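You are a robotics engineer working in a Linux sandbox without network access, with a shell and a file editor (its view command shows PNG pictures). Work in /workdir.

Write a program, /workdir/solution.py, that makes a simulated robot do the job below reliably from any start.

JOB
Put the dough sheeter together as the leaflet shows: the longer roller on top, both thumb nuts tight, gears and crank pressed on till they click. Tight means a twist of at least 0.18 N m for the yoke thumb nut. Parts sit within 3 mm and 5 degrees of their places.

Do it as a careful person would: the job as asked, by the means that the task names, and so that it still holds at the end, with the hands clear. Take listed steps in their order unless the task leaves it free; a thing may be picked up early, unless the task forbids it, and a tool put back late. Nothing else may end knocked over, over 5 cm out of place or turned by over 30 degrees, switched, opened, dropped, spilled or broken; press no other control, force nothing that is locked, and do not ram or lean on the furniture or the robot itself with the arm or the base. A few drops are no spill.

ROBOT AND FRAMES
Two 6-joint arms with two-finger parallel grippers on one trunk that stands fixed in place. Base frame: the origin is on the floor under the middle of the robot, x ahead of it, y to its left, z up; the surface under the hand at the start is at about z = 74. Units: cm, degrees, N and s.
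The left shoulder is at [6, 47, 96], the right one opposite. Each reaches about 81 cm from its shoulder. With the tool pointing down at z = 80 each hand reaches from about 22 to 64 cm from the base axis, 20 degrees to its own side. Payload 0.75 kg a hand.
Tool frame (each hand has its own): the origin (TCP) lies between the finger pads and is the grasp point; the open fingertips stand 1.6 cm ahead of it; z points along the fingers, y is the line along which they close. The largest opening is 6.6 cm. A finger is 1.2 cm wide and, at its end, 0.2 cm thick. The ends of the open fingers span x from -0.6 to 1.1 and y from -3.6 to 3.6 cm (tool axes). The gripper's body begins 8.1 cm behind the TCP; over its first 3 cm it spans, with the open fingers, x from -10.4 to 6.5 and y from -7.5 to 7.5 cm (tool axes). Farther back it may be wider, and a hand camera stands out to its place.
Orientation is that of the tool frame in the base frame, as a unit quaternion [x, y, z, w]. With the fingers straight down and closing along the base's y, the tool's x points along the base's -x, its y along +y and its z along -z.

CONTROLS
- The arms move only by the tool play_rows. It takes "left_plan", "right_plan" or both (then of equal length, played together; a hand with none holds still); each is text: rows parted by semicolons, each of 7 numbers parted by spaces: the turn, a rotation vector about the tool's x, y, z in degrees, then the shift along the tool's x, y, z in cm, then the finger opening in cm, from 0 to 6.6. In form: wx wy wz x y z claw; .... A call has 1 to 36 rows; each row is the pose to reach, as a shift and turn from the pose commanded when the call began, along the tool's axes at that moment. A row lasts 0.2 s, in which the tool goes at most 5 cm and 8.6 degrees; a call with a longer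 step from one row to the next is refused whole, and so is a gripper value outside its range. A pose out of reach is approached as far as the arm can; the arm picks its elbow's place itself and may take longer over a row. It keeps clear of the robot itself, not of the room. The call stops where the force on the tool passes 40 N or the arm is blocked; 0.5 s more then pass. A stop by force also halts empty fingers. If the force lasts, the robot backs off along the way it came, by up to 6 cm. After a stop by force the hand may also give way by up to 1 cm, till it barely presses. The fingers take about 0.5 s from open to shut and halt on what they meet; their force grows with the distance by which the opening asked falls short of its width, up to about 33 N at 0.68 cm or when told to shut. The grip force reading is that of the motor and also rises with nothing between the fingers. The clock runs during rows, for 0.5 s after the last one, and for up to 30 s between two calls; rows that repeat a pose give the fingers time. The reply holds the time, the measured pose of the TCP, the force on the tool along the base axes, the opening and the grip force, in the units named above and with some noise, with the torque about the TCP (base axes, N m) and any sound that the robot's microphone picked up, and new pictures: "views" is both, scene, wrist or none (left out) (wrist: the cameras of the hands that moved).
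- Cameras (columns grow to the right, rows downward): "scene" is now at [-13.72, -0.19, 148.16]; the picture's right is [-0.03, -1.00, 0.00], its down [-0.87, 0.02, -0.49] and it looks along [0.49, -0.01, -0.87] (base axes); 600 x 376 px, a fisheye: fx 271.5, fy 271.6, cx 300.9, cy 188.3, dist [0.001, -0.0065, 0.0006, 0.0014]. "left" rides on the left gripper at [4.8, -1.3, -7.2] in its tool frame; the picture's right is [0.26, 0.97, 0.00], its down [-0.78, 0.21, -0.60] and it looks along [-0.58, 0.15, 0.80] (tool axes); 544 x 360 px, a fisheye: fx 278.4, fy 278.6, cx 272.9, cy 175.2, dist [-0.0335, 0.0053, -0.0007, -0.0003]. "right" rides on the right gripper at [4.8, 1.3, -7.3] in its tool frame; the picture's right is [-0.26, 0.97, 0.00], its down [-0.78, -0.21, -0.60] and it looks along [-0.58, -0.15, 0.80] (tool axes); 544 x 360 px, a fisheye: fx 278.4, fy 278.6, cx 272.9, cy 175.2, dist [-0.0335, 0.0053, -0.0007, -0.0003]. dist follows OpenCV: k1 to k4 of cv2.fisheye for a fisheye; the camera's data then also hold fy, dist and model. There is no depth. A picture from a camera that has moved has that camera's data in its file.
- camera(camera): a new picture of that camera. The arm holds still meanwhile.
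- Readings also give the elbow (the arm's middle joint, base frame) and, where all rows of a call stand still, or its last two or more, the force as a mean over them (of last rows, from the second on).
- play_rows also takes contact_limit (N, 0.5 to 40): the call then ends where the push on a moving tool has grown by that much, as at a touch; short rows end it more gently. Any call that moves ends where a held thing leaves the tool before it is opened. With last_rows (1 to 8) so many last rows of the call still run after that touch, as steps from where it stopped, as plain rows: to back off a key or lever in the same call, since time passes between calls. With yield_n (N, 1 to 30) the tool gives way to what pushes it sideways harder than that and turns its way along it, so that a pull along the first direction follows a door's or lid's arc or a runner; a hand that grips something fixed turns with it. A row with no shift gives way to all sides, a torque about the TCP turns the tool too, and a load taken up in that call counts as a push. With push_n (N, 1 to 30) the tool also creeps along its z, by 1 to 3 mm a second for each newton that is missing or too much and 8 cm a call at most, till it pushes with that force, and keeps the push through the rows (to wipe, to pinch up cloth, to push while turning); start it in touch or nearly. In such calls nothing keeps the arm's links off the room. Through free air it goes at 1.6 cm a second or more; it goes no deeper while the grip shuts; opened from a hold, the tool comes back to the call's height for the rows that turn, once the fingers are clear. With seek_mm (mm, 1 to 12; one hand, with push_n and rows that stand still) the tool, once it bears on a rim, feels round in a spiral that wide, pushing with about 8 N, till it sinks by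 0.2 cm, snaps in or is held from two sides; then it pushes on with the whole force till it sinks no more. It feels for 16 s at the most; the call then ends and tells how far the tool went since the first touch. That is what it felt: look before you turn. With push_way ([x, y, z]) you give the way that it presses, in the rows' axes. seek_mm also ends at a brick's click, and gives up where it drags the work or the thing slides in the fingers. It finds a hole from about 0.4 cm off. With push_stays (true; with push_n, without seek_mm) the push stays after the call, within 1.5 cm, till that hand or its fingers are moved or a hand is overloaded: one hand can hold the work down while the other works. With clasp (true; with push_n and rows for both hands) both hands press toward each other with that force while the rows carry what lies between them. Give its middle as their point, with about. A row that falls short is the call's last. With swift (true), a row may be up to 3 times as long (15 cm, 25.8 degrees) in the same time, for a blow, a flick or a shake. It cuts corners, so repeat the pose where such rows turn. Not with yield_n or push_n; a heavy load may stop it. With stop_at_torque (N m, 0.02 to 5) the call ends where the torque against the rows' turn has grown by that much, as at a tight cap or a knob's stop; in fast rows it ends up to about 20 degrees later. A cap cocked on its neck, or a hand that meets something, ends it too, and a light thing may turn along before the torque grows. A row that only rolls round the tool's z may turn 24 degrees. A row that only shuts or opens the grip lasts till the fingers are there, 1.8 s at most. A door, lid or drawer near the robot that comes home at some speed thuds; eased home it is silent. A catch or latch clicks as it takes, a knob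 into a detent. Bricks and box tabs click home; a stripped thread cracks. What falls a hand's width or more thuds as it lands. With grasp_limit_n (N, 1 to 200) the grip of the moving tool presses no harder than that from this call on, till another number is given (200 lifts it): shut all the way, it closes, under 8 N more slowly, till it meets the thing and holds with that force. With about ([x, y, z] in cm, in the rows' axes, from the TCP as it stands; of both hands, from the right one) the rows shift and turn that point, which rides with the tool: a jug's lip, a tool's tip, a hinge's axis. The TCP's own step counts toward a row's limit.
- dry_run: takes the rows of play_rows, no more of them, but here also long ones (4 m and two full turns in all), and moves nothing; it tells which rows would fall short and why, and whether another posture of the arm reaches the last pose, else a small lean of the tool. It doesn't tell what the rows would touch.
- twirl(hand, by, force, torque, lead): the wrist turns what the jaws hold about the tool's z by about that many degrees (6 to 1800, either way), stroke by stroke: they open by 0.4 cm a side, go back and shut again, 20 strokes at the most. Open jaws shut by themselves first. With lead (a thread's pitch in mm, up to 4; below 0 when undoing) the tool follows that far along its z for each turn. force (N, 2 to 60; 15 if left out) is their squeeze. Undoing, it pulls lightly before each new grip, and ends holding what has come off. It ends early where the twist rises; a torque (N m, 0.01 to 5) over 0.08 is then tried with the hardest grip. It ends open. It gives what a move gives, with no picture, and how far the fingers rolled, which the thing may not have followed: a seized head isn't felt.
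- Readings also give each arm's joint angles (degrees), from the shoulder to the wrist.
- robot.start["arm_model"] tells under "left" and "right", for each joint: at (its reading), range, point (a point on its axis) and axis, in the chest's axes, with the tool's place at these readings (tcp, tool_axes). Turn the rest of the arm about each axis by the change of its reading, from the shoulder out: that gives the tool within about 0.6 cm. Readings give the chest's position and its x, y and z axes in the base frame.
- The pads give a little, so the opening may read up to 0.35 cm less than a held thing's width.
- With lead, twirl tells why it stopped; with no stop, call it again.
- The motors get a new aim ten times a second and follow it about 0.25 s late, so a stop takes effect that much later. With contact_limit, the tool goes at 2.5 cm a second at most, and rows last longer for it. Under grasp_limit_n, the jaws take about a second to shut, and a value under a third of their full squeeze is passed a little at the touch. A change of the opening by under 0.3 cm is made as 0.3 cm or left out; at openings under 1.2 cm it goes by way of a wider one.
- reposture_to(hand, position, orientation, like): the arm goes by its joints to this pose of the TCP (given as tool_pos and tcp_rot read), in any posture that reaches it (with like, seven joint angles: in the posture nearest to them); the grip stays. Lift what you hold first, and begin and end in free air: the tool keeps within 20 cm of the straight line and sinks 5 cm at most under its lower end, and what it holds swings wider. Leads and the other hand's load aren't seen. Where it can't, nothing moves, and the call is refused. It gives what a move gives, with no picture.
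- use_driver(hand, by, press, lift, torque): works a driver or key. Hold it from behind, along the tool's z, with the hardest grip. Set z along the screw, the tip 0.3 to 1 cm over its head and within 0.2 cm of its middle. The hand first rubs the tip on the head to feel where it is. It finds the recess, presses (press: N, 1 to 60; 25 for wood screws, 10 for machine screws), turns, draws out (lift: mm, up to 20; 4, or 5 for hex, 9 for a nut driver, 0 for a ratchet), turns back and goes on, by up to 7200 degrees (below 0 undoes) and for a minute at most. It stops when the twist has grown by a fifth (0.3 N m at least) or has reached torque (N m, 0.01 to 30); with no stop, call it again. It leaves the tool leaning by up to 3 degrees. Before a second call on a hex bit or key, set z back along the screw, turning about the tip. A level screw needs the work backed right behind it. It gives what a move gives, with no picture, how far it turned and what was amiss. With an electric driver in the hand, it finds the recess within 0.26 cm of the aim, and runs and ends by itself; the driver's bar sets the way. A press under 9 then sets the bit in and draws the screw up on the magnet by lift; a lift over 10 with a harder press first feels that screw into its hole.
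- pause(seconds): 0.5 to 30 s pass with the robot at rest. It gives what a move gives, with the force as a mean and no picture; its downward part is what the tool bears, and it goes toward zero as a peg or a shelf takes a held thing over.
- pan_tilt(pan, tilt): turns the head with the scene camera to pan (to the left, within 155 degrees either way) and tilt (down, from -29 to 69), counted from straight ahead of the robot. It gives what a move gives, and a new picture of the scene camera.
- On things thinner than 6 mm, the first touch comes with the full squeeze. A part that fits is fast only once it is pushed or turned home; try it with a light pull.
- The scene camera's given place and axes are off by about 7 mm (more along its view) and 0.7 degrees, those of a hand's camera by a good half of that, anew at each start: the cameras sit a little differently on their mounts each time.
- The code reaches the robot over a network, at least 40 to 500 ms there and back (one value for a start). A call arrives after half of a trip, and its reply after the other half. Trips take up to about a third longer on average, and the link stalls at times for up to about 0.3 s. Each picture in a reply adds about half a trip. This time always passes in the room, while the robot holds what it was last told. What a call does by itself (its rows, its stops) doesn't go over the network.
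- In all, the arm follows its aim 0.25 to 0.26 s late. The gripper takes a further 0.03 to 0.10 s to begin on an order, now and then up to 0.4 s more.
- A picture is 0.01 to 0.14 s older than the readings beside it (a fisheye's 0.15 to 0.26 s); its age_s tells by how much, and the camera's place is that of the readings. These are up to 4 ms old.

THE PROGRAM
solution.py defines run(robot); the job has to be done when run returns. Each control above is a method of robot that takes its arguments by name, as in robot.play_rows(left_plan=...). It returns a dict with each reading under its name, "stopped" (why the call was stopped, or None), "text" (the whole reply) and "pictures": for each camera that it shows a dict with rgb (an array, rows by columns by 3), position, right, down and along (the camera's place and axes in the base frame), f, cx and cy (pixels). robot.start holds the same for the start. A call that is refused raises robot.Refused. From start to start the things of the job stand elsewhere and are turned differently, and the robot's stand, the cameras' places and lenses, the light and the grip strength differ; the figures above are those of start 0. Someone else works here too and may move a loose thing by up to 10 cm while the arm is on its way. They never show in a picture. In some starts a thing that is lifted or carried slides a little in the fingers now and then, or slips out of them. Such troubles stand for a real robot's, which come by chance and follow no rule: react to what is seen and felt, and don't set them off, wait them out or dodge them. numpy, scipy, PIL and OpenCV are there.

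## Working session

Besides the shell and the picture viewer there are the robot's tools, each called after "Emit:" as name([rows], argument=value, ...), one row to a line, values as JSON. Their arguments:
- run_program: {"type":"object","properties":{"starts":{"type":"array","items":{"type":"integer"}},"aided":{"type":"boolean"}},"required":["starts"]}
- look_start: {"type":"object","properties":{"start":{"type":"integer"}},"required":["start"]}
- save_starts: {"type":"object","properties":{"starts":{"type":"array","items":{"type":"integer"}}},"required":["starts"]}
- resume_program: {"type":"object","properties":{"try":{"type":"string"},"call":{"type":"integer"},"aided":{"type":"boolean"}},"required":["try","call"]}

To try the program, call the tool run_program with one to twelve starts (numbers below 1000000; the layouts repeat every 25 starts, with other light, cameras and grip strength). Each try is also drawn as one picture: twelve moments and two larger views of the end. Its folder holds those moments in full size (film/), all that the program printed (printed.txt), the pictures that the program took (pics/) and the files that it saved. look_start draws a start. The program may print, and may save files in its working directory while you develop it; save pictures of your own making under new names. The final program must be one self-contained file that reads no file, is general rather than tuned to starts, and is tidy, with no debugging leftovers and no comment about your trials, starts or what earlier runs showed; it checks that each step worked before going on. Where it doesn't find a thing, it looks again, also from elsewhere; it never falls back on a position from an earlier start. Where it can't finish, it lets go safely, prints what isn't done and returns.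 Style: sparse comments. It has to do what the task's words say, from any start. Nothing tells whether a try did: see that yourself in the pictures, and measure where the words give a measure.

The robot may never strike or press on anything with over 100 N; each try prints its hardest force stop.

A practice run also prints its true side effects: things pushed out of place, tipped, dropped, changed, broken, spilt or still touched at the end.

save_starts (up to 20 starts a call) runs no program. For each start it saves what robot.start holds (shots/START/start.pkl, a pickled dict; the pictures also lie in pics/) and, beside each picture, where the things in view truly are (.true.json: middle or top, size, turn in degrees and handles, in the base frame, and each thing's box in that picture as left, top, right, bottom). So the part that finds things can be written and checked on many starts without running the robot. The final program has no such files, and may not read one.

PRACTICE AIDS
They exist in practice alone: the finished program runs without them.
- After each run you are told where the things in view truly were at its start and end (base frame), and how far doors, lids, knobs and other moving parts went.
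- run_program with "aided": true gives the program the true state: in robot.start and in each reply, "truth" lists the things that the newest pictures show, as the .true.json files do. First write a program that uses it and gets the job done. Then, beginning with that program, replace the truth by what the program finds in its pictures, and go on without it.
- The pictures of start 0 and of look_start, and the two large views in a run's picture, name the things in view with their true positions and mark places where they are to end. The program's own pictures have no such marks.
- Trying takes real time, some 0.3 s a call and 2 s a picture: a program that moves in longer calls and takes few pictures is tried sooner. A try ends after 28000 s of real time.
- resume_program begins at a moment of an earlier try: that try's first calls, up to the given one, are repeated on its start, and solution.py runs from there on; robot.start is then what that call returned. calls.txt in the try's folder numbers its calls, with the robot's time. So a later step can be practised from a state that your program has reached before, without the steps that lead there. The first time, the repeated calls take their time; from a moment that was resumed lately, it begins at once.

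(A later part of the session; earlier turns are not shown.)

View /workdir/tmp/a.png

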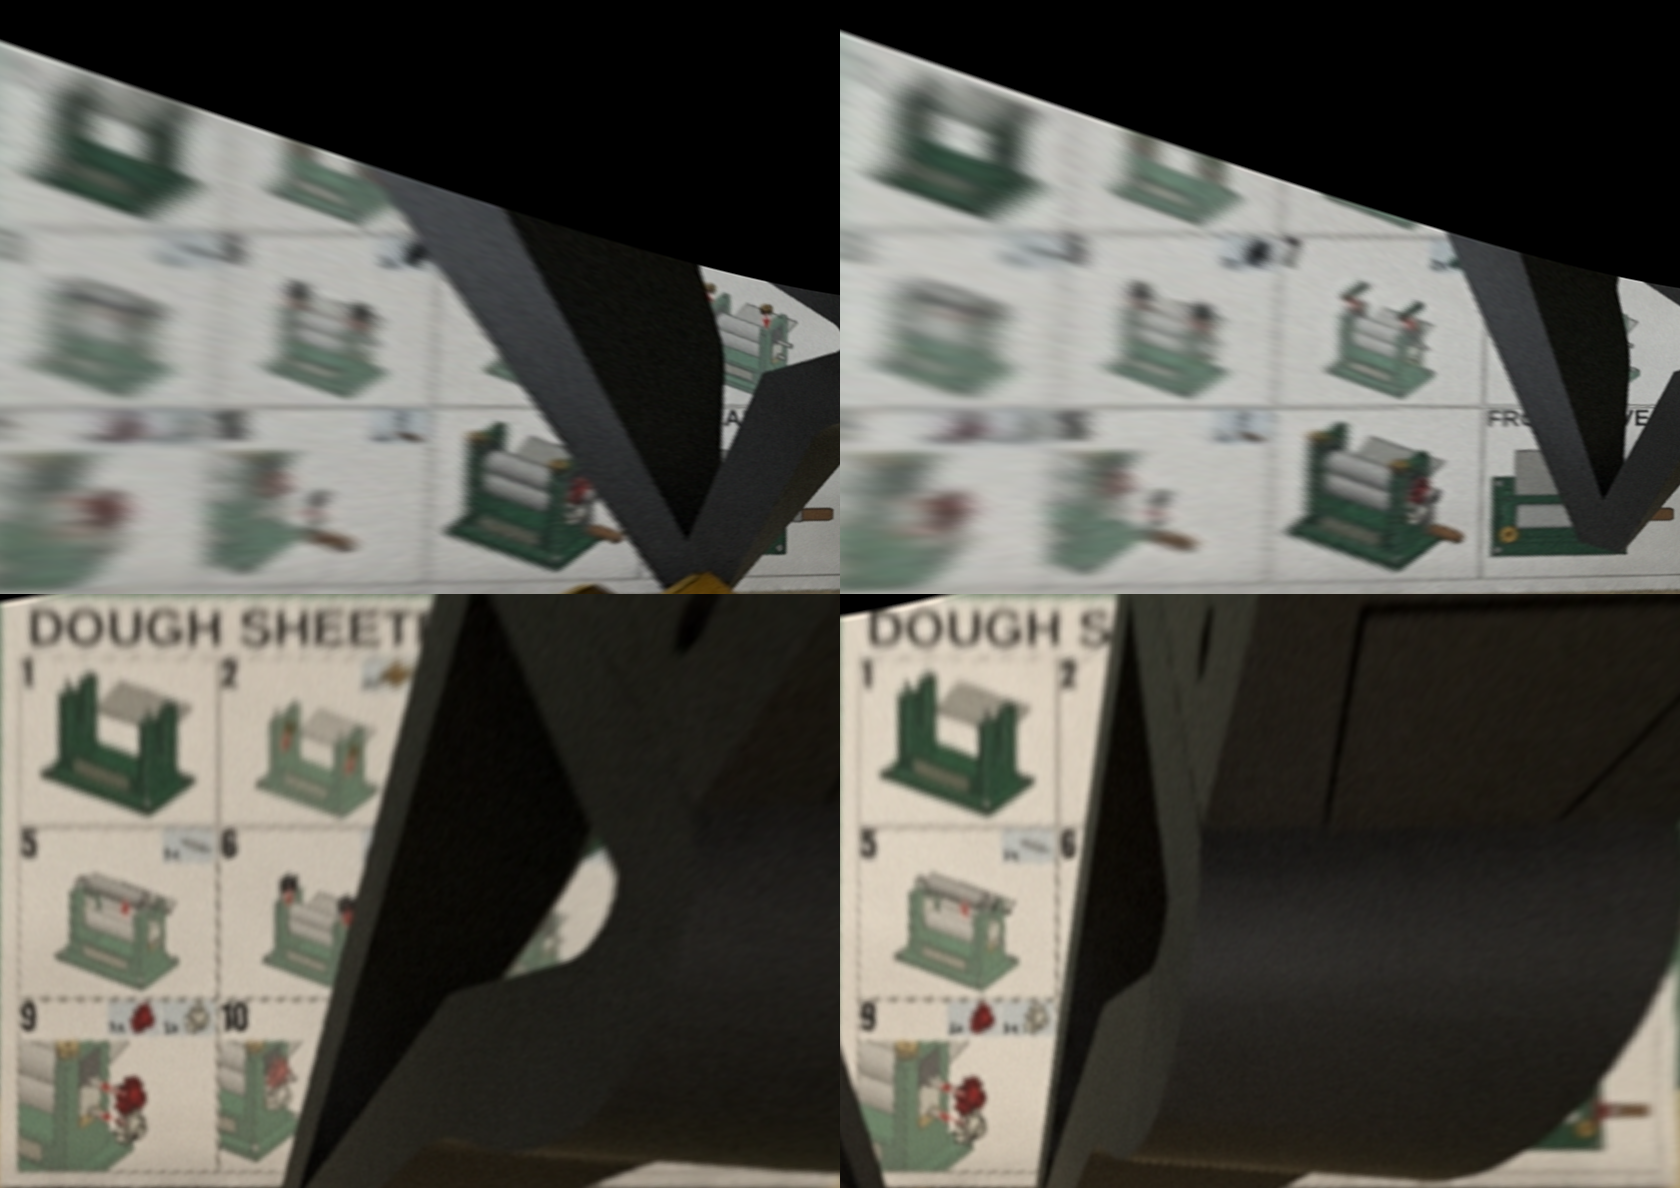

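```bash
cd /workdir && cat src/60_kinds.py; grep -n "def crank_shape" -A12 src/20_shapes.py
```

```text
# ---------------------------------------------------------------- the parts

SPARE = 0.7
THREAD, PITCH = 0.6, 0.1
MAKESHIFT = 14
TILTS = np.arange(-60, 61, 7.5)
LEANING = (TILTS / 30) ** 2


def grip_poses(point, closing, toward, tilts, slant=0.5):
    """Tool poses with the fingertips at a point, tilted about the line that they close along."""
    upright = rigid(np.column_stack([np.cross(closing, toward), closing, toward]), point)
    back = shift(-slant * np.abs(np.sin(np.radians(tilts)))[:, None] * toward)
    return back @ upright @ spin(Y, tilts) @ shift(-TIP)


def turns_about(axis, step):
    return spin(axis, np.arange(0, 360, step))


def products(a, b):
    return (a[:, None] @ b[None]).reshape(-1, 4, 4)


def flips(height):
    return np.array([EYE, shift(height * Z) @ spin(X, 180)])


@dataclass
class Grips:
    """Tool poses in a part's axes, with the part's width between the fingers and a cost for each."""
    tools: np.ndarray
    widths: np.ndarray
    costs: np.ndarray

    def __post_init__(self):
        self.widths, self.costs = (np.broadcast_to(a, self.tools.shape[:-2]) for a in (self.widths, self.costs))

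    def __getitem__(self, i):
        return Grips(self.tools[i], self.widths[i], self.costs[i])

    def __add__(self, other):
        return Grips(*map(np.concatenate, zip(vars(self).values(), vars(other).values())))

    def __len__(self):
        return len(self.tools)

    def gaps(self, obstacles, pose, spare, enough):
        gaps = np.zeros(len(self))
        for width in np.unique(self.widths):
            same = self.widths == width
            gaps[same] = obstacles.hand_gap(hand_body(round(width + spare, 1)), pose @ self.tools[same], enough)
        return gaps


NO_GRIPS = Grips(np.zeros((0, 4, 4)), 0, 0)


class Kind:
    """What parts of one kind have in common.

    turns are the moves that leave a part the same to the fingers, rests the ways it can lie on the table.
    """

    def __init__(self, name, colour, shape, bulk, turns, rests, grips=(), weight=0.03, painted=None):
        self.name, self.colour, self.shape, self.bulk, self.turns, self.weight = name, colour, shape, bulk, turns, weight
        self.painted = painted or shape.solids
        self.solid = Obstacles(bulk)
        self.outline = shape.points[::max(1, len(shape.points) // 400)]
        self.rests = [self.grounded(T) for T in rests]
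        grips = sum(grips, NO_GRIPS)
        self.grips = grips[grips.gaps(self.solid, EYE, 0.5, 0.1) > 0.05]

    def lowest(self, pose):
        return carry(pose, np.vstack(self.shape.solids))[:, 2].min()

    def grounded(self, pose):
        return shift(-np.r_[carry(pose, self.shape.centre)[:2], self.lowest(pose)]) @ pose

    def tilted(self, angle):
        """Ways to stand aslant on the table from which it falls upright, and not far."""
        poses = [self.grounded(T) for T in spin(X, angle) @ turns_about(Z, 15) @ self.rests[0]]
        return [T for T in poses if (carry(T, self.shape.centre) - carry(self.rests[0], self.shape.centre))[2] < 1.5]

    def alike(self, a, b):
        d = untwist(inverse(a) @ b @ self.turns)
        return ((norm(d[:, :3], axis=1) < 1) & (norm(d[:, 3:], axis=1) < 21)).any()

    def upright(self, pose):
        return (pose @ self.turns)[:, 2, :3].dot(self.rests[0][2, :3]).max() > 0.95

    def holds_firmly(self, tool):
        """Whether a tool pose is much like one of the grips that serve at the seat."""
        proper = products(self.turns, self.grips.tools[self.grips.costs < MAKESHIFT])
        return ((norm(carry(proper, TIP) - carry(tool, TIP), axis=1) < 0.8) & (np.abs(proper[:, :3, 1] @ tool[:3, 1]) > 0.95)).any()

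    def extents(self, grasps, splay=0.0):
        """How far a part so held reaches toward each of the two pads."""
        x, y, z = np.moveaxis(carry(grasps, self.outline) - TIP, -1, 0)
        pinched = (z < 0.1) & (np.abs(x) < 0.7 - 0.35 * z)
        return np.column_stack([np.where(pinched, side * y + splay * z, -9).max(1) for side in (1, -1)])

    def squeezed(self, grasp, width):
        """What becomes of a slanted grasp when the pads turn the part till they are so far apart."""
        turns = lattice([0], [0], [0], np.arange(-39, 40, 3), [0], np.arange(-39, 40, 3))
        grasps = shift(TIP) @ twist(turns) @ shift(-TIP) @ grasp
        extents = self.extents(grasps)
        k = (np.abs(extents.sum(1) - width - 0.1) + norm(turns, axis=1) / 200).argmin()
        return shift(np.diff(extents[k]) / 2 * Y) @ grasps[k]

    def makeshift_grips(self, tools):
        """Those of any tool poses that would hold the part, centred on it, and dearer the less square they are."""
        line = np.arange(-3.2, 3.21, 0.08)
        points = carry(tools, TIP - 0.2 * Z + line[:, None] * Y)
        inside = self.solid.nearest(points) < 0
        ends = np.c_[inside.argmax(1), len(line) - 1 - inside[:, ::-1].argmax(1)]
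        touches = np.take_along_axis(points, ends[..., None], 1)
        normals = unit(np.stack([self.solid.nearest(touches + 0.2 * a) - self.solid.nearest(touches - 0.2 * a)
                                 for a in np.eye(3)], -1))
        slant = angle_between(normals * [[-1], [1]], tools[:, None, :3, 1]).max(1)
        tools = tools @ shift(line[ends].mean(1)[:, None] * Y)
        widths = 2 * self.extents(inverse(tools), 0.1).max(1)
        lever = norm(touches.mean(1) - self.shape.centre, axis=1) * self.weight / 0.03
        grips = Grips(tools, np.ceil(4 * widths) / 4, MAKESHIFT + slant / 2.5 + lever)
        return grips[inside.any(1) & (slant < 35) & (lever < 15) & (widths > 0.3) & (widths < OPEN - SPARE - 0.25)]


HALF_TURNS = turns_about(Z, 180)


def bearing_kind(name, colour, height, top, bottom, level):
    grips = [Grips(grip_poses(level * Z, X, -Z, TILTS), 2.3, LEANING)]
    grips += [Grips(grip_poses(height / 2 * Z, closing, -Z, np.arange(45, 316, 15), 0) @ shift(height / 5 * Z), width, 5)
              for closing, width in ((X, 2.3), (Y, 3.6))]
    bulk = [crate((-1.15, 1.15), (-1.2, 1.2), (0, height))] + [crate((s * 0.87, s * 1.15), (-1.8, 1.8), (0, height)) for s in SIDES]
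    same = top == bottom
    return Kind(name, colour, bearing_shape(height, top, bottom), bulk,
                products(HALF_TURNS, flips(height)) if same else HALF_TURNS,
                [EYE, spin(Y, 90), spin(X, 90)] + [spin(X, 180)] * (not same), grips)


def roller_kind(name, end):
    grips = [Grips(grip_poses([-deep, 0, along], s * Y, -X, TILTS[2:-2], 0), 3.6, LEANING[2:-2] + along ** 2 + 6 * (0.6 - deep))
             for s in SIDES for along in (-1.5, 0, 1.5) for deep in (0.3, 0.6)]
    bulk = [rod(1.8, -BARREL * Z, BARREL * Z), rod(0.6, -JOURNAL * Z, end * Z)]
    return Kind(name, 'steel', roller_shape(end), bulk, turns_about(Z, 7.5), [spin(X, 90)], grips, weight=0.3)


def yoke_kind():
    grips = [Grips(grip_poses([0, y, 0.22], X, -Z, TILTS), 1.8, LEANING + abs(y)) for y in (0, -1.5, 1.5)]
    grips += [Grips(grip_poses(0.5 * (Z - X), s * Z, -X, TILTS[::2]), 1.0, 4) for s in SIDES]
    return Kind('yoke', 'green', yoke_shape(), [crate((-0.9, 0.9), (-4, 4), (0, 1))], products(HALF_TURNS, flips(1)),
                [EYE, spin(Y, 90)], grips)


def nut_kind():
    """It looks alike both ways up, but takes the thread only from below."""
    from_above = grip_poses(0.25 * Z, X, -Z, TILTS, 0.4)
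    grips = [Grips(flip @ from_above, 2.5, LEANING) for flip in flips(1.2)]
    grips += [Grips(grip_poses(0.6 * Z - 0.4 * X, Z, -X, TILTS[8:9]), 1.2, MAKESHIFT)]
    return Kind('thumb nut', 'brass', nut_shape(), [rod(1.26, (0, 0, 0), 1.2 * Z)], turns_about(Z, 15), [EYE, spin(X, 90)], grips)


def gear_kind(name, colour):
    grips = [Grips(grip_poses(1.2 * Z, X, -Z, TILTS), 2.06, LEANING / 2),
             Grips(grip_poses(1.7 * Z, X, -Z, np.array([-100, -90, -75, 75, 90, 100]), 0) @ shift(0.4 * Z), 2.06, 4),
             Grips(grip_poses(0.45 * Z, X, -Z, np.arange(-180, 180, 15), 0) @ shift(0.25 * Z), 4.3, MAKESHIFT)]
    return Kind(name, colour, gear_shape(), [rod(2.17, (0, 0, 0), 0.95 * Z), rod(1.03, 0.95 * Z, 2.2 * Z)],
                turns_about(Z, 12), [EYE, spin(X, 180), spin(X, 132), spin(X, 90)], grips)


def crank_kind():
    steep = np.arange(0, 91, 7.5)
    grips = [Grips(grip_poses([0, -0.35 * t, level], s * X, -Z, -s * t * steep), 2.1, 8 * (level - 0.65) + (steep / 60) ** 2)
             for s in SIDES for t in SIDES for level in (0.65, 0.85)]
    grips += [Grips(grip_poses([3, 0.55 * t, 0.25], s * Z, t * Y, TILTS), 0.5, MAKESHIFT + LEANING) for s in SIDES for t in SIDES]
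    grips += [Grips(grip_poses([6, 0, level], s * X, -Z, np.arange(-135, 136, 15), 0) @ shift(0.45 * Z), 1.88, MAKESHIFT + level / 4)
              for s in SIDES for level in (2, 3.5)]
    bulk = [rod(1.06, (0, 0, 0), 1.4 * Z), crate((0, 6.9), (-0.75, 0.75), (0, 0.5)), rod(0.95, (6, 0, 0.5), (6, 0, 6))]
    shape = crank_shape()
    return Kind('crank', 'wood', shape, bulk, EYE[None], [spin(X, 90) @ spin(Z, -1), spin(X, -90) @ spin(Z, 1), EYE],
                grips, weight=0.07, painted=shape.solids[2:])


def make_kinds():
    rest = rest_shape()
    kinds = [bearing_kind('bottom bearing', 'brass', 1.4, 1, 0, 0.25), bearing_kind('middle bearing', 'white', 3.7, 1, 1, 2.15),
             bearing_kind('top bearing', 'black', 3.4, 0, 1, 2.15), roller_kind('lower roller', 10.75),
             roller_kind('upper roller', 12.25), yoke_kind(), nut_kind(), gear_kind('white gear', 'white'),
             gear_kind('red gear', 'red'), crank_kind(),
             Kind('roller rest', 'wood', rest, [crate(*np.c_[s.min(0), s.max(0)]) for s in rest.solids], HALF_TURNS, [EYE])]
    return {kind.name: kind for kind in kinds}


@dataclass(eq=False)
class Part:
    kind: Kind
    pose: np.ndarray
    grasp: np.ndarray = None
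    seat: 'Seat' = None
    home: np.ndarray = None  # its pose once it is down in that seat
    clicked: bool = False
    steady: bool = True  # the pictures show plainly how it sits in the fingers
    certain: bool = True  # a roller is, once two pictures agree on its shaft
    clarity: float = 0

    @property
    def centre(self):
        return carry(self.pose, self.kind.shape.centre)

    def grip(self, width, cost=0):
        return Grips(inverse(self.grasp), width, cost)

    def matches(self, other):
        return other.kind is self.kind and self.kind.alike(self.pose, other.pose)


@dataclass(eq=False)
class Catch:
    """A rim on which a part may snag, so far short of its seat.

    The part passes it leaning by a twist, and feels for the way by swaying; both are in the frame's axes.
    Pressed so far beyond the rim, it has passed once it has sunk by sink.
    """
    distance: float
    sways: np.ndarray
    lean: np.ndarray = 0
    press: float = 0.65
    sink: float = 0.3


@dataclass(eq=False)
class Seat:
    """Where a part belongs, in the frame's axes.

    It goes in along way, is guided for the last depth cm and is let go at one of the shorts, or on its thread.
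    """
    name: str
    kind: Kind
    pose: np.ndarray
    way: np.ndarray
    depth: float
    catches: list
    shorts: tuple = (0,)
    turns: np.ndarray = None
    thread: float = 0

    @property
    def snaps(self):
        return bool(self.way[1])

    def short_by(self, distance):
        return shift(-np.asarray(distance, float)[..., None] * self.way) @ self.pose


def make_seats(kinds):
    """In the leaflet's order."""
    x, y, z, roll, pitch, yaw = np.eye(6)

    def pair(name, place, level, top, last=None, press=0.65, **more):
        return [Seat(f'{word} {name}', kinds[name], shift([place, s * CHEEK, level]) @ spin(Z, 90), -Z, top - level,
                     [Catch(top - level, np.array([x, y, 6 * yaw]), press=press)] + ([last(s)] if last else []), **more)
                for word, s in (('left', 1), ('right', -1))]

    def barrel_end(side):
        return Catch(1.7, np.array([0.5 * x, y, 6 * roll]), side * (0.25 * y + 1.5 * roll))

    def pin(_side):
        return Catch(1.0, np.array([x, 0.5 * y + np.degrees(0.5 / STUD) * yaw, 0 * x]))

    def roller(name, level):
        """The barrel dips one end between the bearings' flanges, and is then drawn toward that end."""
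        return [Seat(name, kinds[name], shift(level * Z) @ spin(X, 90), -Z, POST_TOP + 1.8 - level,
                     [Catch(distance, np.array([0.5 * x, y, 3 * yaw]), aside * y + 3 * roll, sink=sink)
                      for distance, aside, sink in ((2.05, 0.45, 0.3), (1.4, -0.4, 0.45))])]

    def on_shaft(name, place, level, depth, *catches, **more):
        return [Seat(name, kinds[name], shift([0, place, level]) @ spin(X, 90), Y, depth,
                     [Catch(depth, np.array([x, z, 6 * pitch]), press=0.82, sink=0.5), *catches], **more)]

    teeth = Catch(0.95, np.array([45 * pitch, 0.5 * z, 0.5 * x]))
    drops = tuple(np.arange(0, 3.6, 0.35))
    return (pair('bottom bearing', 0, SLOT_FLOOR, POST_TOP, shorts=drops) + roller('lower roller', LOWER_AXIS)
            + pair('middle bearing', 0, LOWER_AXIS, POST_TOP, barrel_end) + roller('upper roller', UPPER_AXIS)
            + pair('top bearing', 0, UPPER_AXIS, POST_TOP, barrel_end)
            + pair('yoke', 0, POST_TOP, STUD_TOP, pin) + pair('thumb nut', -STUD, POST_TOP + 1, STUD_TOP, press=0.75, thread=THREAD)
            + on_shaft('white gear', -JOURNAL, LOWER_AXIS, 2.0) + on_shaft('red gear', -JOURNAL, UPPER_AXIS, 3.5, teeth)
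            + on_shaft('crank', -JOURNAL - 2.2, UPPER_AXIS, 1.3, turns=turns_about(Z, 15)))
166:def crank_shape():
167-    return Shape([drum(1.06, (0, 1.4)), block((0.7, 6.88), (-0.75, 0.75), (0, 0.5)),
168-                  drum((0.68, 0.94, 0.94, 0.66), (0.5, 1.5, 5.35, 6), (6, 0))], [hole(0.41, 1.4), hole(0.41, 0, facing=-1)])
169-
170-
171-TIP = np.array([0.34, 0, 1.6])
172-
173-
174-def finger_solids(opening, side):
175-    """In tool axes. The inner face leans, so that the opening is the gap between the tips."""
176-    blade = [(x, y, z) for xs, thick, z in (((-0.17, 0.85), 0.16, 1.6), ((-1.85, 1.72), 1.7, -2.9),
177-                                            ((-2.69, 2.15), 1.9, -5.1)) for x in xs for y in (0, thick)]
178-    solids = [np.array(blade), drum(0.9, (0, 1.9), (1.86, -5.02), axis=1), block((-1.8, 1.9), (0, 1.9), (-8, -5))]
```

```bash
cd /workdir && for r in runs/053_* runs/054_*; do echo "${r: -3} $(awk '/checkpoint s14/,0' $r/log.txt | grep '  short\|seated ' | cut -c1-60| tr '\n' ' ')"; done
```

```text
137   short 0.0 z [ 0.    0.38 -0.92] right   seated 0.71 141.68 0.9 short -0.02 
138   short -0.0 z [ 0.25  0.12 -0.96] right   seated 0.73 67.67 0.82 short -0.12 
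139   short 0.0 z [ 0.01  0.8  -0.6 ] right   seated 0.69 123.21 0.9 short 0.07 
140   short 0.0 z [-0.   0.8 -0.6] right   seated 0.73 120.96 0.91 short 0.06 
141   short 0.0 z [-0.02  0.8  -0.59] right   seated 0.72 121.69 0.89 short 0.26 
142   short 0.0 z [ 0.    0.13 -0.99] right   seated 0.68 136.05 0.94 short 0.0 
143   short -0.0 z [-0.01 -0.   -1.  ] right   seated 0.73 53.85 0.69 short -0.08 
144   short -0.0 z [ 0.    0.38 -0.92] right   seated 0.67 133.41 0.93 short -0.01 
145   short 0.0 z [ 0.    0.26 -0.97] right   seated 0.69 129.26 0.94 short -0.04 
146   short 0.0 z [-0.01  0.38 -0.93] right   seated 0.69 89.21 0.91 short -0.01 
147   short 0.0 z [-0.    0.62 -0.79] right   seated 0.7 112.56 0.91 short -0.02 
154   short 0.0 z [-0.    0.79 -0.61] right   seated 0.72 119.03 0.9 short 0.18 
148   short -0.0 z [-0.01  0.62 -0.79] right   seated 0.69 102.67 0.93 short -0.0 
149   short 0.0 z [ 0.01  0.8  -0.6 ] right   seated 0.71 121.58 0.89 short 0.0 
150   short -0.0 z [-0.    0.13 -0.99] right   seated 0.72 56.37 0.75 short -0.08 
151   short 0.0 z [ 0.25 -0.01 -0.97] right   seated 0.73 58.68 0.57 short -0.08 
152   short 0.0 z [-0.01  0.38 -0.92] right   seated 0.66 89.01 0.93 short -0.02 
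153   short -0.0 z [-0.   0.8 -0.6] right   seated 0.71 82.13 0.89 short -0.01 
155   short 0.0 z [-0.58  0.8  -0.16] right   seated 0.66 88.15 0.9 short 0.01 
156   short 0.0 z [-0.   0.8 -0.6] right   seated 0.7 115.7 0.92 short 0.11 
157   short -0.0 z [ 0.96  0.13 -0.26] right   seated 0.72 62.1 0.87 short -0.01 
158   short -0.0 z [ 0.    0.62 -0.79] right   seated 0.7 109.93 0.92 short -0.01 
159   short 0.0 z [-0.    0.79 -0.61] right   seated 0.66 122.05 0.88 short 0.03 
160   short -0.0 z [-0.01  0.79 -0.61] right   seated 0.69 95.59 0.91 short 0.05 
```

```bash
cd /workdir && grep -B9 -A1 "SETBACK" runs/054_start148/log.txt | cut -c1-170; echo ------; grep -B12 -A6 "SETBACK" runs/054_start150/log.txt | cut -c1-170; echo -----; grep -B12 -A5 "SETBACK" runs/054_start152/log.txt | cut -c1-170
```

```text
  width 1.7 of 1.8 z [ 0.1   0.49 -0.87] [-0.9 -0.2  2.4]
  [view 73 hold]
  hold  [0.02 0.01 0.04 0.28 0.06 0.19] q 0.71 | loose [-0.02 -0.    0.11  1.19  0.62  0.76] 0.72
  laid [28.85 -2.04 74.  ] [ 0.03 -0.05  0.02  0.15  0.    0.19] [-1.2 -4.1  6.8]
  [view 74 table]
  [view 75 table]
  hover [  -0.06    0.16   -0.01    0.02    0.11 -179.78] 11.26 16
  at part [ 0.07 -0.04  0.02  0.03  0.07  0.  ] open 4.2
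  width 0.0 of 1.8 z [ 0.14 -0.73 -0.67] [-0.9  2.1  1.2]
SETBACK right top bearing the yoke is not gripped as meant call 281
right top bearing cost 42.63 left relay [64.07 -1.19 75.7 ] t 745.1 call 282
  [view 76 table]
  hover [ 0.08 -0.1   0.    0.04  0.    1.27] 11.9 16
  at part [-0.04 -0.02 -0.03  0.38  0.33  0.05] open 6.3
  width 2.21 of 4.5 z [ 0.51 -0.62 -0.59] [-3.6  2.2  4.8]
SETBACK right top bearing the top bearing is not gripped as meant call 289
  push top bearing [64.16 -1.29 75.7 ] 6.27 True ('left', array([-10.38,   1.24]), array([54.49, -1.71, 75.7 ])) call 290
------
  width 1.72 of 1.8 z [ 0.73 -0.14 -0.67] [-1.4 -0.6  1.3]
  [view 69 hold]
  hold  [-0.01  0.02  0.01 -0.1   0.38 -0.28] q 0.63 | loose [-0.17 -0.01  0.32 -0.1   0.19 -0.09] 0.68
  rake [-0.03 -0.33 -0.07 -0.22 -0.06  0.11] 0.67
  push crank [57.45 -8.52 75.01] 12.93 False ('right', array([-8.49, -8.36]), array([ 53.08, -17.04,  75.01])) call 262
  efforts 42.33 1.9
  [view 70 hold]
  hold  [-0.    0.    0.    0.01  0.1   0.02] q 0.69 | loose [-0.    0.   -0.01  0.1   0.2   0.02] 0.69
  behind [-0.02  0.02  0.03 -0.04 -0.45  0.21] [-4.1 -1.6  1.3]
  pushed [-0.04  0.01 -0.18 -0.26 -0.08 -0.08] [ 5.1  2.7 -2.6]
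  [view 72 hold]
  hold  [ 0.02  0.    0.01 -0.15  0.33 -0.43] q 0.65 | loose [-0.04 -0.02  0.12  0.16  1.3  -0.17] 0.71
SETBACK there is no room for the hand call 274
  laid [ 41.99 -29.69  74.  ] [ 0.01  0.   -0.12  0.01 -0.    0.03] [-4.3 -1.1  2.3]
  [view 75 table]
left yoke cost 1.42 right direct [ 37.35 -38.28  74.49] t 771.1 call 281
  [view 76 table]
  hover [-0.06  0.13  0.   -0.02 -0.01 -0.43] 13.89 16
  at part [ 0.06  0.01 -0.01  0.09  0.09 -0.09] open 4.2
-----
== checkpoint cal after call 40
== checkpoint s0 after call 65
left bottom bearing cost 6.14 left direct [31.06 -5.36 74.7 ] t 191.2 call 65
  [view 25 table]
  hover [-0.01 -0.03 -0.   -0.03  0.03  0.77] 11.55 16
  at part [ 0.02 -0.06 -0.09 -0.19  0.25  0.04] open 4.7
  width 0.0 of 2.3 z [ 0.57  0.18 -0.8 ] [-2.1  6.7  2.6]
SETBACK left bottom bearing the bottom bearing is not gripped as meant call 71
left bottom bearing cost 6.4 left direct [46.76 15.07 74.7 ] t 209.8 call 72
  [view 26 table]
  hover [ 0.06 -0.01 -0.   -0.    0.05  0.1 ] 13.26 16
  at part [ 0.06  0.04 -0.01  0.2   0.05 -0.08] open 3.0
  width 2.23 of 2.3 z [-0.25 -0.05 -0.97] [ 4.7 -1.7  9.3]
--
  hold  [ 0.16 -0.    0.01 -0.04  0.02  0.41] q 0.64 | loose [ 0.17 -0.    0.17  0.33  4.37  0.31] 0.7
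  frame [-0.01 -0.01  0.03 -0.01  0.07  0.25] q 0.71 99.4
  short 0.0 z [ 0.79  0.01 -0.61] left
  lined up [ 0.01 -0.01  3.76  0.21 -0.04  0.03]
  feel 3.5 left 3.09 [ 0.01 -0.03  3.09 -0.18  0.18  0.1 ] [ 0.5 -1.3  0.3]
  feel 3.5 left 3.09 [ 0.01 -0.03  3.09 -0.18  0.18  0.1 ] [ 0.5 -1.3  0.3]
  feel 3.5 left 3.09 [ 0.01 -0.03  3.09 -0.18  0.18  0.1 ] [ 0.5 -1.3  0.3]
  feel 3.5 left 3.09 [ 0.01 -0.03  3.09 -0.18  0.18  0.1 ] [ 0.5 -1.3  0.3]
  feel 1.7 left 1.47 [ 0.02 -0.09  1.47 -0.43 -0.31 -0.41] [-2.5  2.9  6. ]
  feel 1.7 left 1.37 [ 0.02 -0.09  1.37 -0.57 -0.01 -0.29] [-6.8 13.4  3.9]
  feel 1.7 left 1.37 [ 0.02 -0.09  1.37 -0.57 -0.01 -0.29] [-6.8 13.4  3.9]
  feel 1.7 left 1.37 [ 0.02 -0.09  1.37 -0.57 -0.01 -0.29] [-6.8 13.4  3.9]
SETBACK right top bearing the right top bearing does not go down call 243
  [view 64 hold]
  hold  [ 0.01 -0.01  0.02  0.    0.07  0.47] q 0.65 | loose [-0.01 -0.01  0.1  -0.05  1.34  0.55] 0.68
  frame [-0.01  0.    0.04  0.04  0.05  0.28] q 0.7 96.35
  short 0.0 z [ 0.79  0.01 -0.61] left
  lined up [-0.01  0.04  3.65  0.27  0.28 -0.28]
```

```bash
cd /workdir && awk '/checkpoint s13/,/checkpoint s14/' runs/054_start155/log.txt | cut -c1-170 | head -40; echo ------; grep -B7 -A6 "SETBACK right yoke" runs/054_start157/log.txt | cut -c1-170; echo; awk '/checkpoint s10/,/checkpoint s12/' runs/054_start148/log.txt | grep "at \[\|turned\|twist\|stopped" | cut -c1-150 | tail -60
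```

```text
== checkpoint s13 after call 587
red gear cost 0.0 right direct [ 31.67 -19.16  75.1 ] t 1562.2 call 587
  [view 95 table]
  hover [ 0.01  0.07  0.    0.02 -0.01 -0.08] 11.86 16
  at part [-0.02 -0.08 -0.01  0.03  0.07 -0.15] open 4.46
  width 1.97 of 2.06 z [ 0. -0. -1.] [1.4 0.8 9.8]
  [view 96 hold]
  hold  [-0.03 -0.    0.    0.02  0.01 -0.22] q 0.68 | loose [-0.04 -0.01  0.02  0.01  0.09 -0.25] 0.68
  [view 97 hold]
  hold  [ 0.01 -0.01 -0.01 -0.06  0.04  0.12] q 0.65 | loose [ 0.03 -0.   -0.06 -0.14  0.18  0.17] 0.64
  frame [-0.01 -0.04 -0.04 -0.12 -0.14  0.01] q 0.71 63.27
  short 0.0 z [ 0.01  1.   -0.  ] right
SETBACK red gear m stopped: stopped in row 4 (right hand): the held thing left the tool call 598
  [view 98 seated]
  frame [ 0.03  0.02 -0.01  0.02 -0.   -0.01] q 0.71 195.67
  seated 0.2 41.67 0.0 short -0.05
  [view 99 seated]
  frame [0.03 0.01 0.   0.04 0.02 0.09] q 0.73 264.35
  seated 0.18 35.51 0.0 short 0.06
  [view 100 seated]
  frame [ 0.01  0.03  0.01 -0.05  0.07  0.02] q 0.69 209.1
  seated 0.35 66.24 0.0 short 1.84
  [view 101 seated]
  frame [-0.01  0.02 -0.01 -0.1  -0.02 -0.03] q 0.7 218.6
  seated 0.25 44.93 0.0 short 0.08
  [view 102 seated]
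  frame [ 0.01  0.03  0.   -0.01 -0.06 -0.  ] q 0.71 225.38
  seated 0.3 64.75 0.0 short 1.88
SETBACK red gear the red gear is not in its seat call 611
red gear cost 8.57 right direct [ 65.24 -13.73  75.1 ] t 1640.7 call 618
  [view 106 table]
  hover [-0.02  0.01 -0.    0.01  0.02 -0.18] 10.82 16
  at part [ 0.06 -0.09  0.02 -0.03 -0.17 -0.06] open 4.46
  width 1.97 of 2.06 z [ 0.24  0.67 -0.71] [-0.5 -1.   2.7]
  [view 107 hold]
  hold  [-0.01  0.    0.01  0.06 -0.02  0.05] q 0.68 | loose [-0.03 -0.    0.04  0.14 -0.04  0.1 ] 0.68
  [view 108 hold]
  hold  [ 0.   -0.01  0.    0.02 -0.2  -0.01] q 0.66 | loose [ 0.01 -0.01  0.02  0.15 -1.72 -0.02] 0.65
  frame [ 0.    0.02 -0.02  0.02 -0.01 -0.04] q 0.67 138.19
  short 0.0 z [-0.56  0.72 -0.41] right
------
  frame [-0.01 -0.    0.   -0.07  0.05  0.05] q 0.71 190.56
  seated 0.71 93.27 0.97 short -0.0
== checkpoint s9 after call 225
right yoke cost 6.2 left direct [45.26  0.22 74.5 ] t 513.9 call 225
  [view 57 table]
  hover [ 0.08  0.1  -0.    0.02 -0.02  0.13] 6.94 16
  at part [ 0.21 -0.16  0.49 -0.16  0.1   0.07] open 4.2
SETBACK right yoke the fingers did not get round the yoke call 231
right yoke cost 7.65 left direct [45.34  0.31 74.5 ] t 529.1 call 232
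  [view 58 table]
  hover [-0.01  0.02 -0.    0.02  0.02 -0.75] 13.42 16
  at part [-0.09 -0.07  0.12  0.08  0.15 -0.2 ] open 4.2
  width 1.7 of 1.8 z [-0.05 -0.12 -0.99] [ 2.7 -2.5  0.5]
  [view 59 hold]

  turned 319.87 2.46 [0.14 0.   0.01] [ 1.3  1.1 -0.4] [ 0.   -0.05 -0.15] 1265.5
  at [-0.03  0.07 -0.06  0.1  -0.23 -0.1 ]
   the right arm stopped: stopped in row 14 (right hand): the torque grew by the amount asked; the commanded pose is now the measured one
  turned 65.6 2.48 [ 0.2  -0.17 -0.07] [-1.2 -2.6  3.2] [ 0.03  0.   -0.1 ] 1281.3
  at [-0.04  0.04  0.03 -0.02 -0.16 -0.1 ]
  twist 6 5.77 [-0.12 -0.27  0.02] [-3.4 -3.5  0.2] 2.46
  twist 12 11.68 [-0.2  -0.07  0.06] [-3.1 -3.3 -0.5] 2.46
  twist 18 17.67 [ 0.21 -0.03  0.02] [-0.2  0.8 -8.6] 2.46
  twist 24 23.9 [-0.13  0.12  0.  ] [ 3.6  5.3 -7.1] 2.46
  twist 30 29.85 [ 0.07 -0.14  0.04] [-6.  -5.5 -2.1] 2.46
  twist 36 35.64 [-0.07  0.12  0.04] [ 5.5  4.5 -4. ] 2.46
  at [-0.05  0.08 -0.06  0.03  0.15 -0.1 ]
   the right arm stopped: stopped in row 13 (right hand): the torque grew by the amount asked; the commanded pose is now the measured one
  turned 58.85 2.46 [ 0.24 -0.14 -0.03] [-2.9 -2.5  1.7] [ 0.09 -0.02 -0.  ] 1310.6
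  at [-0.12  0.13  0.02  0.07 -0.05 -0.01]
  twist 6 5.84 [-0.01  0.07  0.02] [ 4.   2.8 -4.5] 2.4
  twist 12 11.84 [-0.18 -0.04  0.07] [-3.4 -3.6  0. ] 2.4
  twist 18 17.82 [-0.04  0.01  0.01] [ 1.7  0.7 -6.3] 2.4
  twist 24 23.56 [-0.07 -0.1   0.05] [-3.  -4.  -0.6] 2.4
  twist 30 29.76 [-0.14  0.04  0.02] [-0.7 -2.1 -6.9] 2.4
  twist 36 35.64 [0.04 0.13 0.04] [ -2.1  -1.5 -12.3] 2.4
  at [-0.    0.1  -0.05 -0.02 -0.02  0.09]
   the right arm stopped: stopped in row 4 (right hand): the torque grew by the amount asked; the commanded pose is now the measured one
  turned 166.36 2.4 [ 0.02 -0.01 -0.28] [-2.   0.2  0.2] [ 0.01 -0.05 -0.07] 1342.3
  at [ 0.03  0.02  0.01  0.04 -0.14  0.01]
  twist 6 3.91 [ 0.08 -0.07  0.32] [-3.5 -3.9 -2. ] 2.48
  at [-0.05  0.14 -0.01  0.33 -0.31  0.01]
   the right arm stopped: stopped in row 8 (right hand): the torque grew by the amount asked; the commanded pose is now the measured one
  turned 28.81 2.4 [-0.02  0.02 -0.03] [0.6 1.8 1. ] [ 0.17  0.   -0.03] 1365.8
  at [-0.08  0.12 -0.03  0.1  -0.08 -0.06]
  twist 6 3.83 [-0.08  0.01  0.33] [-0.3 -1.4  1.1] 2.48
  at [ 0.12 -0.07  0.04 -0.18 -0.11 -0.13]
  turned 319.9 2.4 [-0.01  0.11  0.04] [ 4.5  2.4 -2.5] [-0.   -0.02 -0.18] 1441.3
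  at [-0.03  0.04 -0.03 -0.01  0.01  0.32]
  turned 319.64 2.4 [-0.07  0.19  0.02] [ 5.4  4.5 -0.2] [-0.02 -0.   -0.11] 1464.5
  at [-0.03  0.03 -0.04 -0.06 -0.08 -0.12]
  turned 319.91 2.43 [-0.01 -0.03  0.03] [4.  3.2 0.7] [-0.01 -0.03 -0.13] 1489.0
  at [ 0.07  0.04  0.05 -0.11 -0.16  0.2 ]
  turned 319.6 2.46 [-0.06  0.13  0.02] [ 5.5  3.5 -1. ] [ 0.03  0.03 -0.06] 1513.6
  at [ 0.   -0.   -0.01 -0.12 -0.14  0.09]
   the right arm stopped: stopped in row 13 (right hand): the torque grew by the amount asked; the commanded pose is now the measured one
  turned 60.86 2.46 [ 0.06 -0.01 -0.05] [-0.9 -0.4  0.5] [ 0.03 -0.01 -0.02] 1529.9
  at [-0.08  0.03 -0.05  0.08 -0.09  0.05]
  twist 6 5.8 [0.08 0.01 0.01] [-1.6 -0.7 -0.3] 2.46
  twist 12 11.77 [0.21 0.12 0.05] [-3.5 -2.4 -0.8] 2.46
  twist 18 17.55 [0.02 0.13 0.05] [ 1.9  1.9 -9.5] 2.46
  twist 24 23.63 [-0.16  0.15  0.03] [ 2.9  2.4 -9.1] 2.46
  twist 30 29.76 [ 0.19 -0.17  0.05] [-6.  -4.2  1.1] 2.46
  twist 36 35.64 [-0.06  0.1   0.04] [  1.1   1.2 -10.6] 2.46
  at [-0.09 -0.06 -0.1   0.02 -0.    0.12]
  turned 320.02 2.46 [ 0.04 -0.17  0.02] [ 0.7  0.6 -1.7] [-0.04 -0.1  -0.18] 1568.3
  at [ 0.06  0.02 -0.05 -0.28 -0.01  0.02]
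  turned 319.71 2.4 [ 0.   -0.06  0.01] [ 2.9  1.6 -0.4] [ 0.    0.01 -0.16] 1592.8
  at [-0.06  0.06 -0.07 -0.26 -0.15  0.01]
  turned 319.86 2.4 [-0.01  0.12  0.05] [4.8 3.5 0.3] [ 0.03 -0.   -0.09] 1620.5
  at [-0.14 -0.03 -0.    0.08  0.19  0.08]
   the right arm stopped: stopped in row 22 (right hand): the held thing left the tool; the commanded pose is now the measured one
  turned 123.42 0.0 [ 0.12 -0.03 -0.06] [-0.3 -0.2 -0.1] [-0.17  1.91  0.22] 1640.2
  at [-0.   -0.04 -0.02 -0.16  0.04  0.11]
  twist 6 3.37 [0.07 0.02 0.4 ] [-0.6 -1.5 -9.1] 2.4
```

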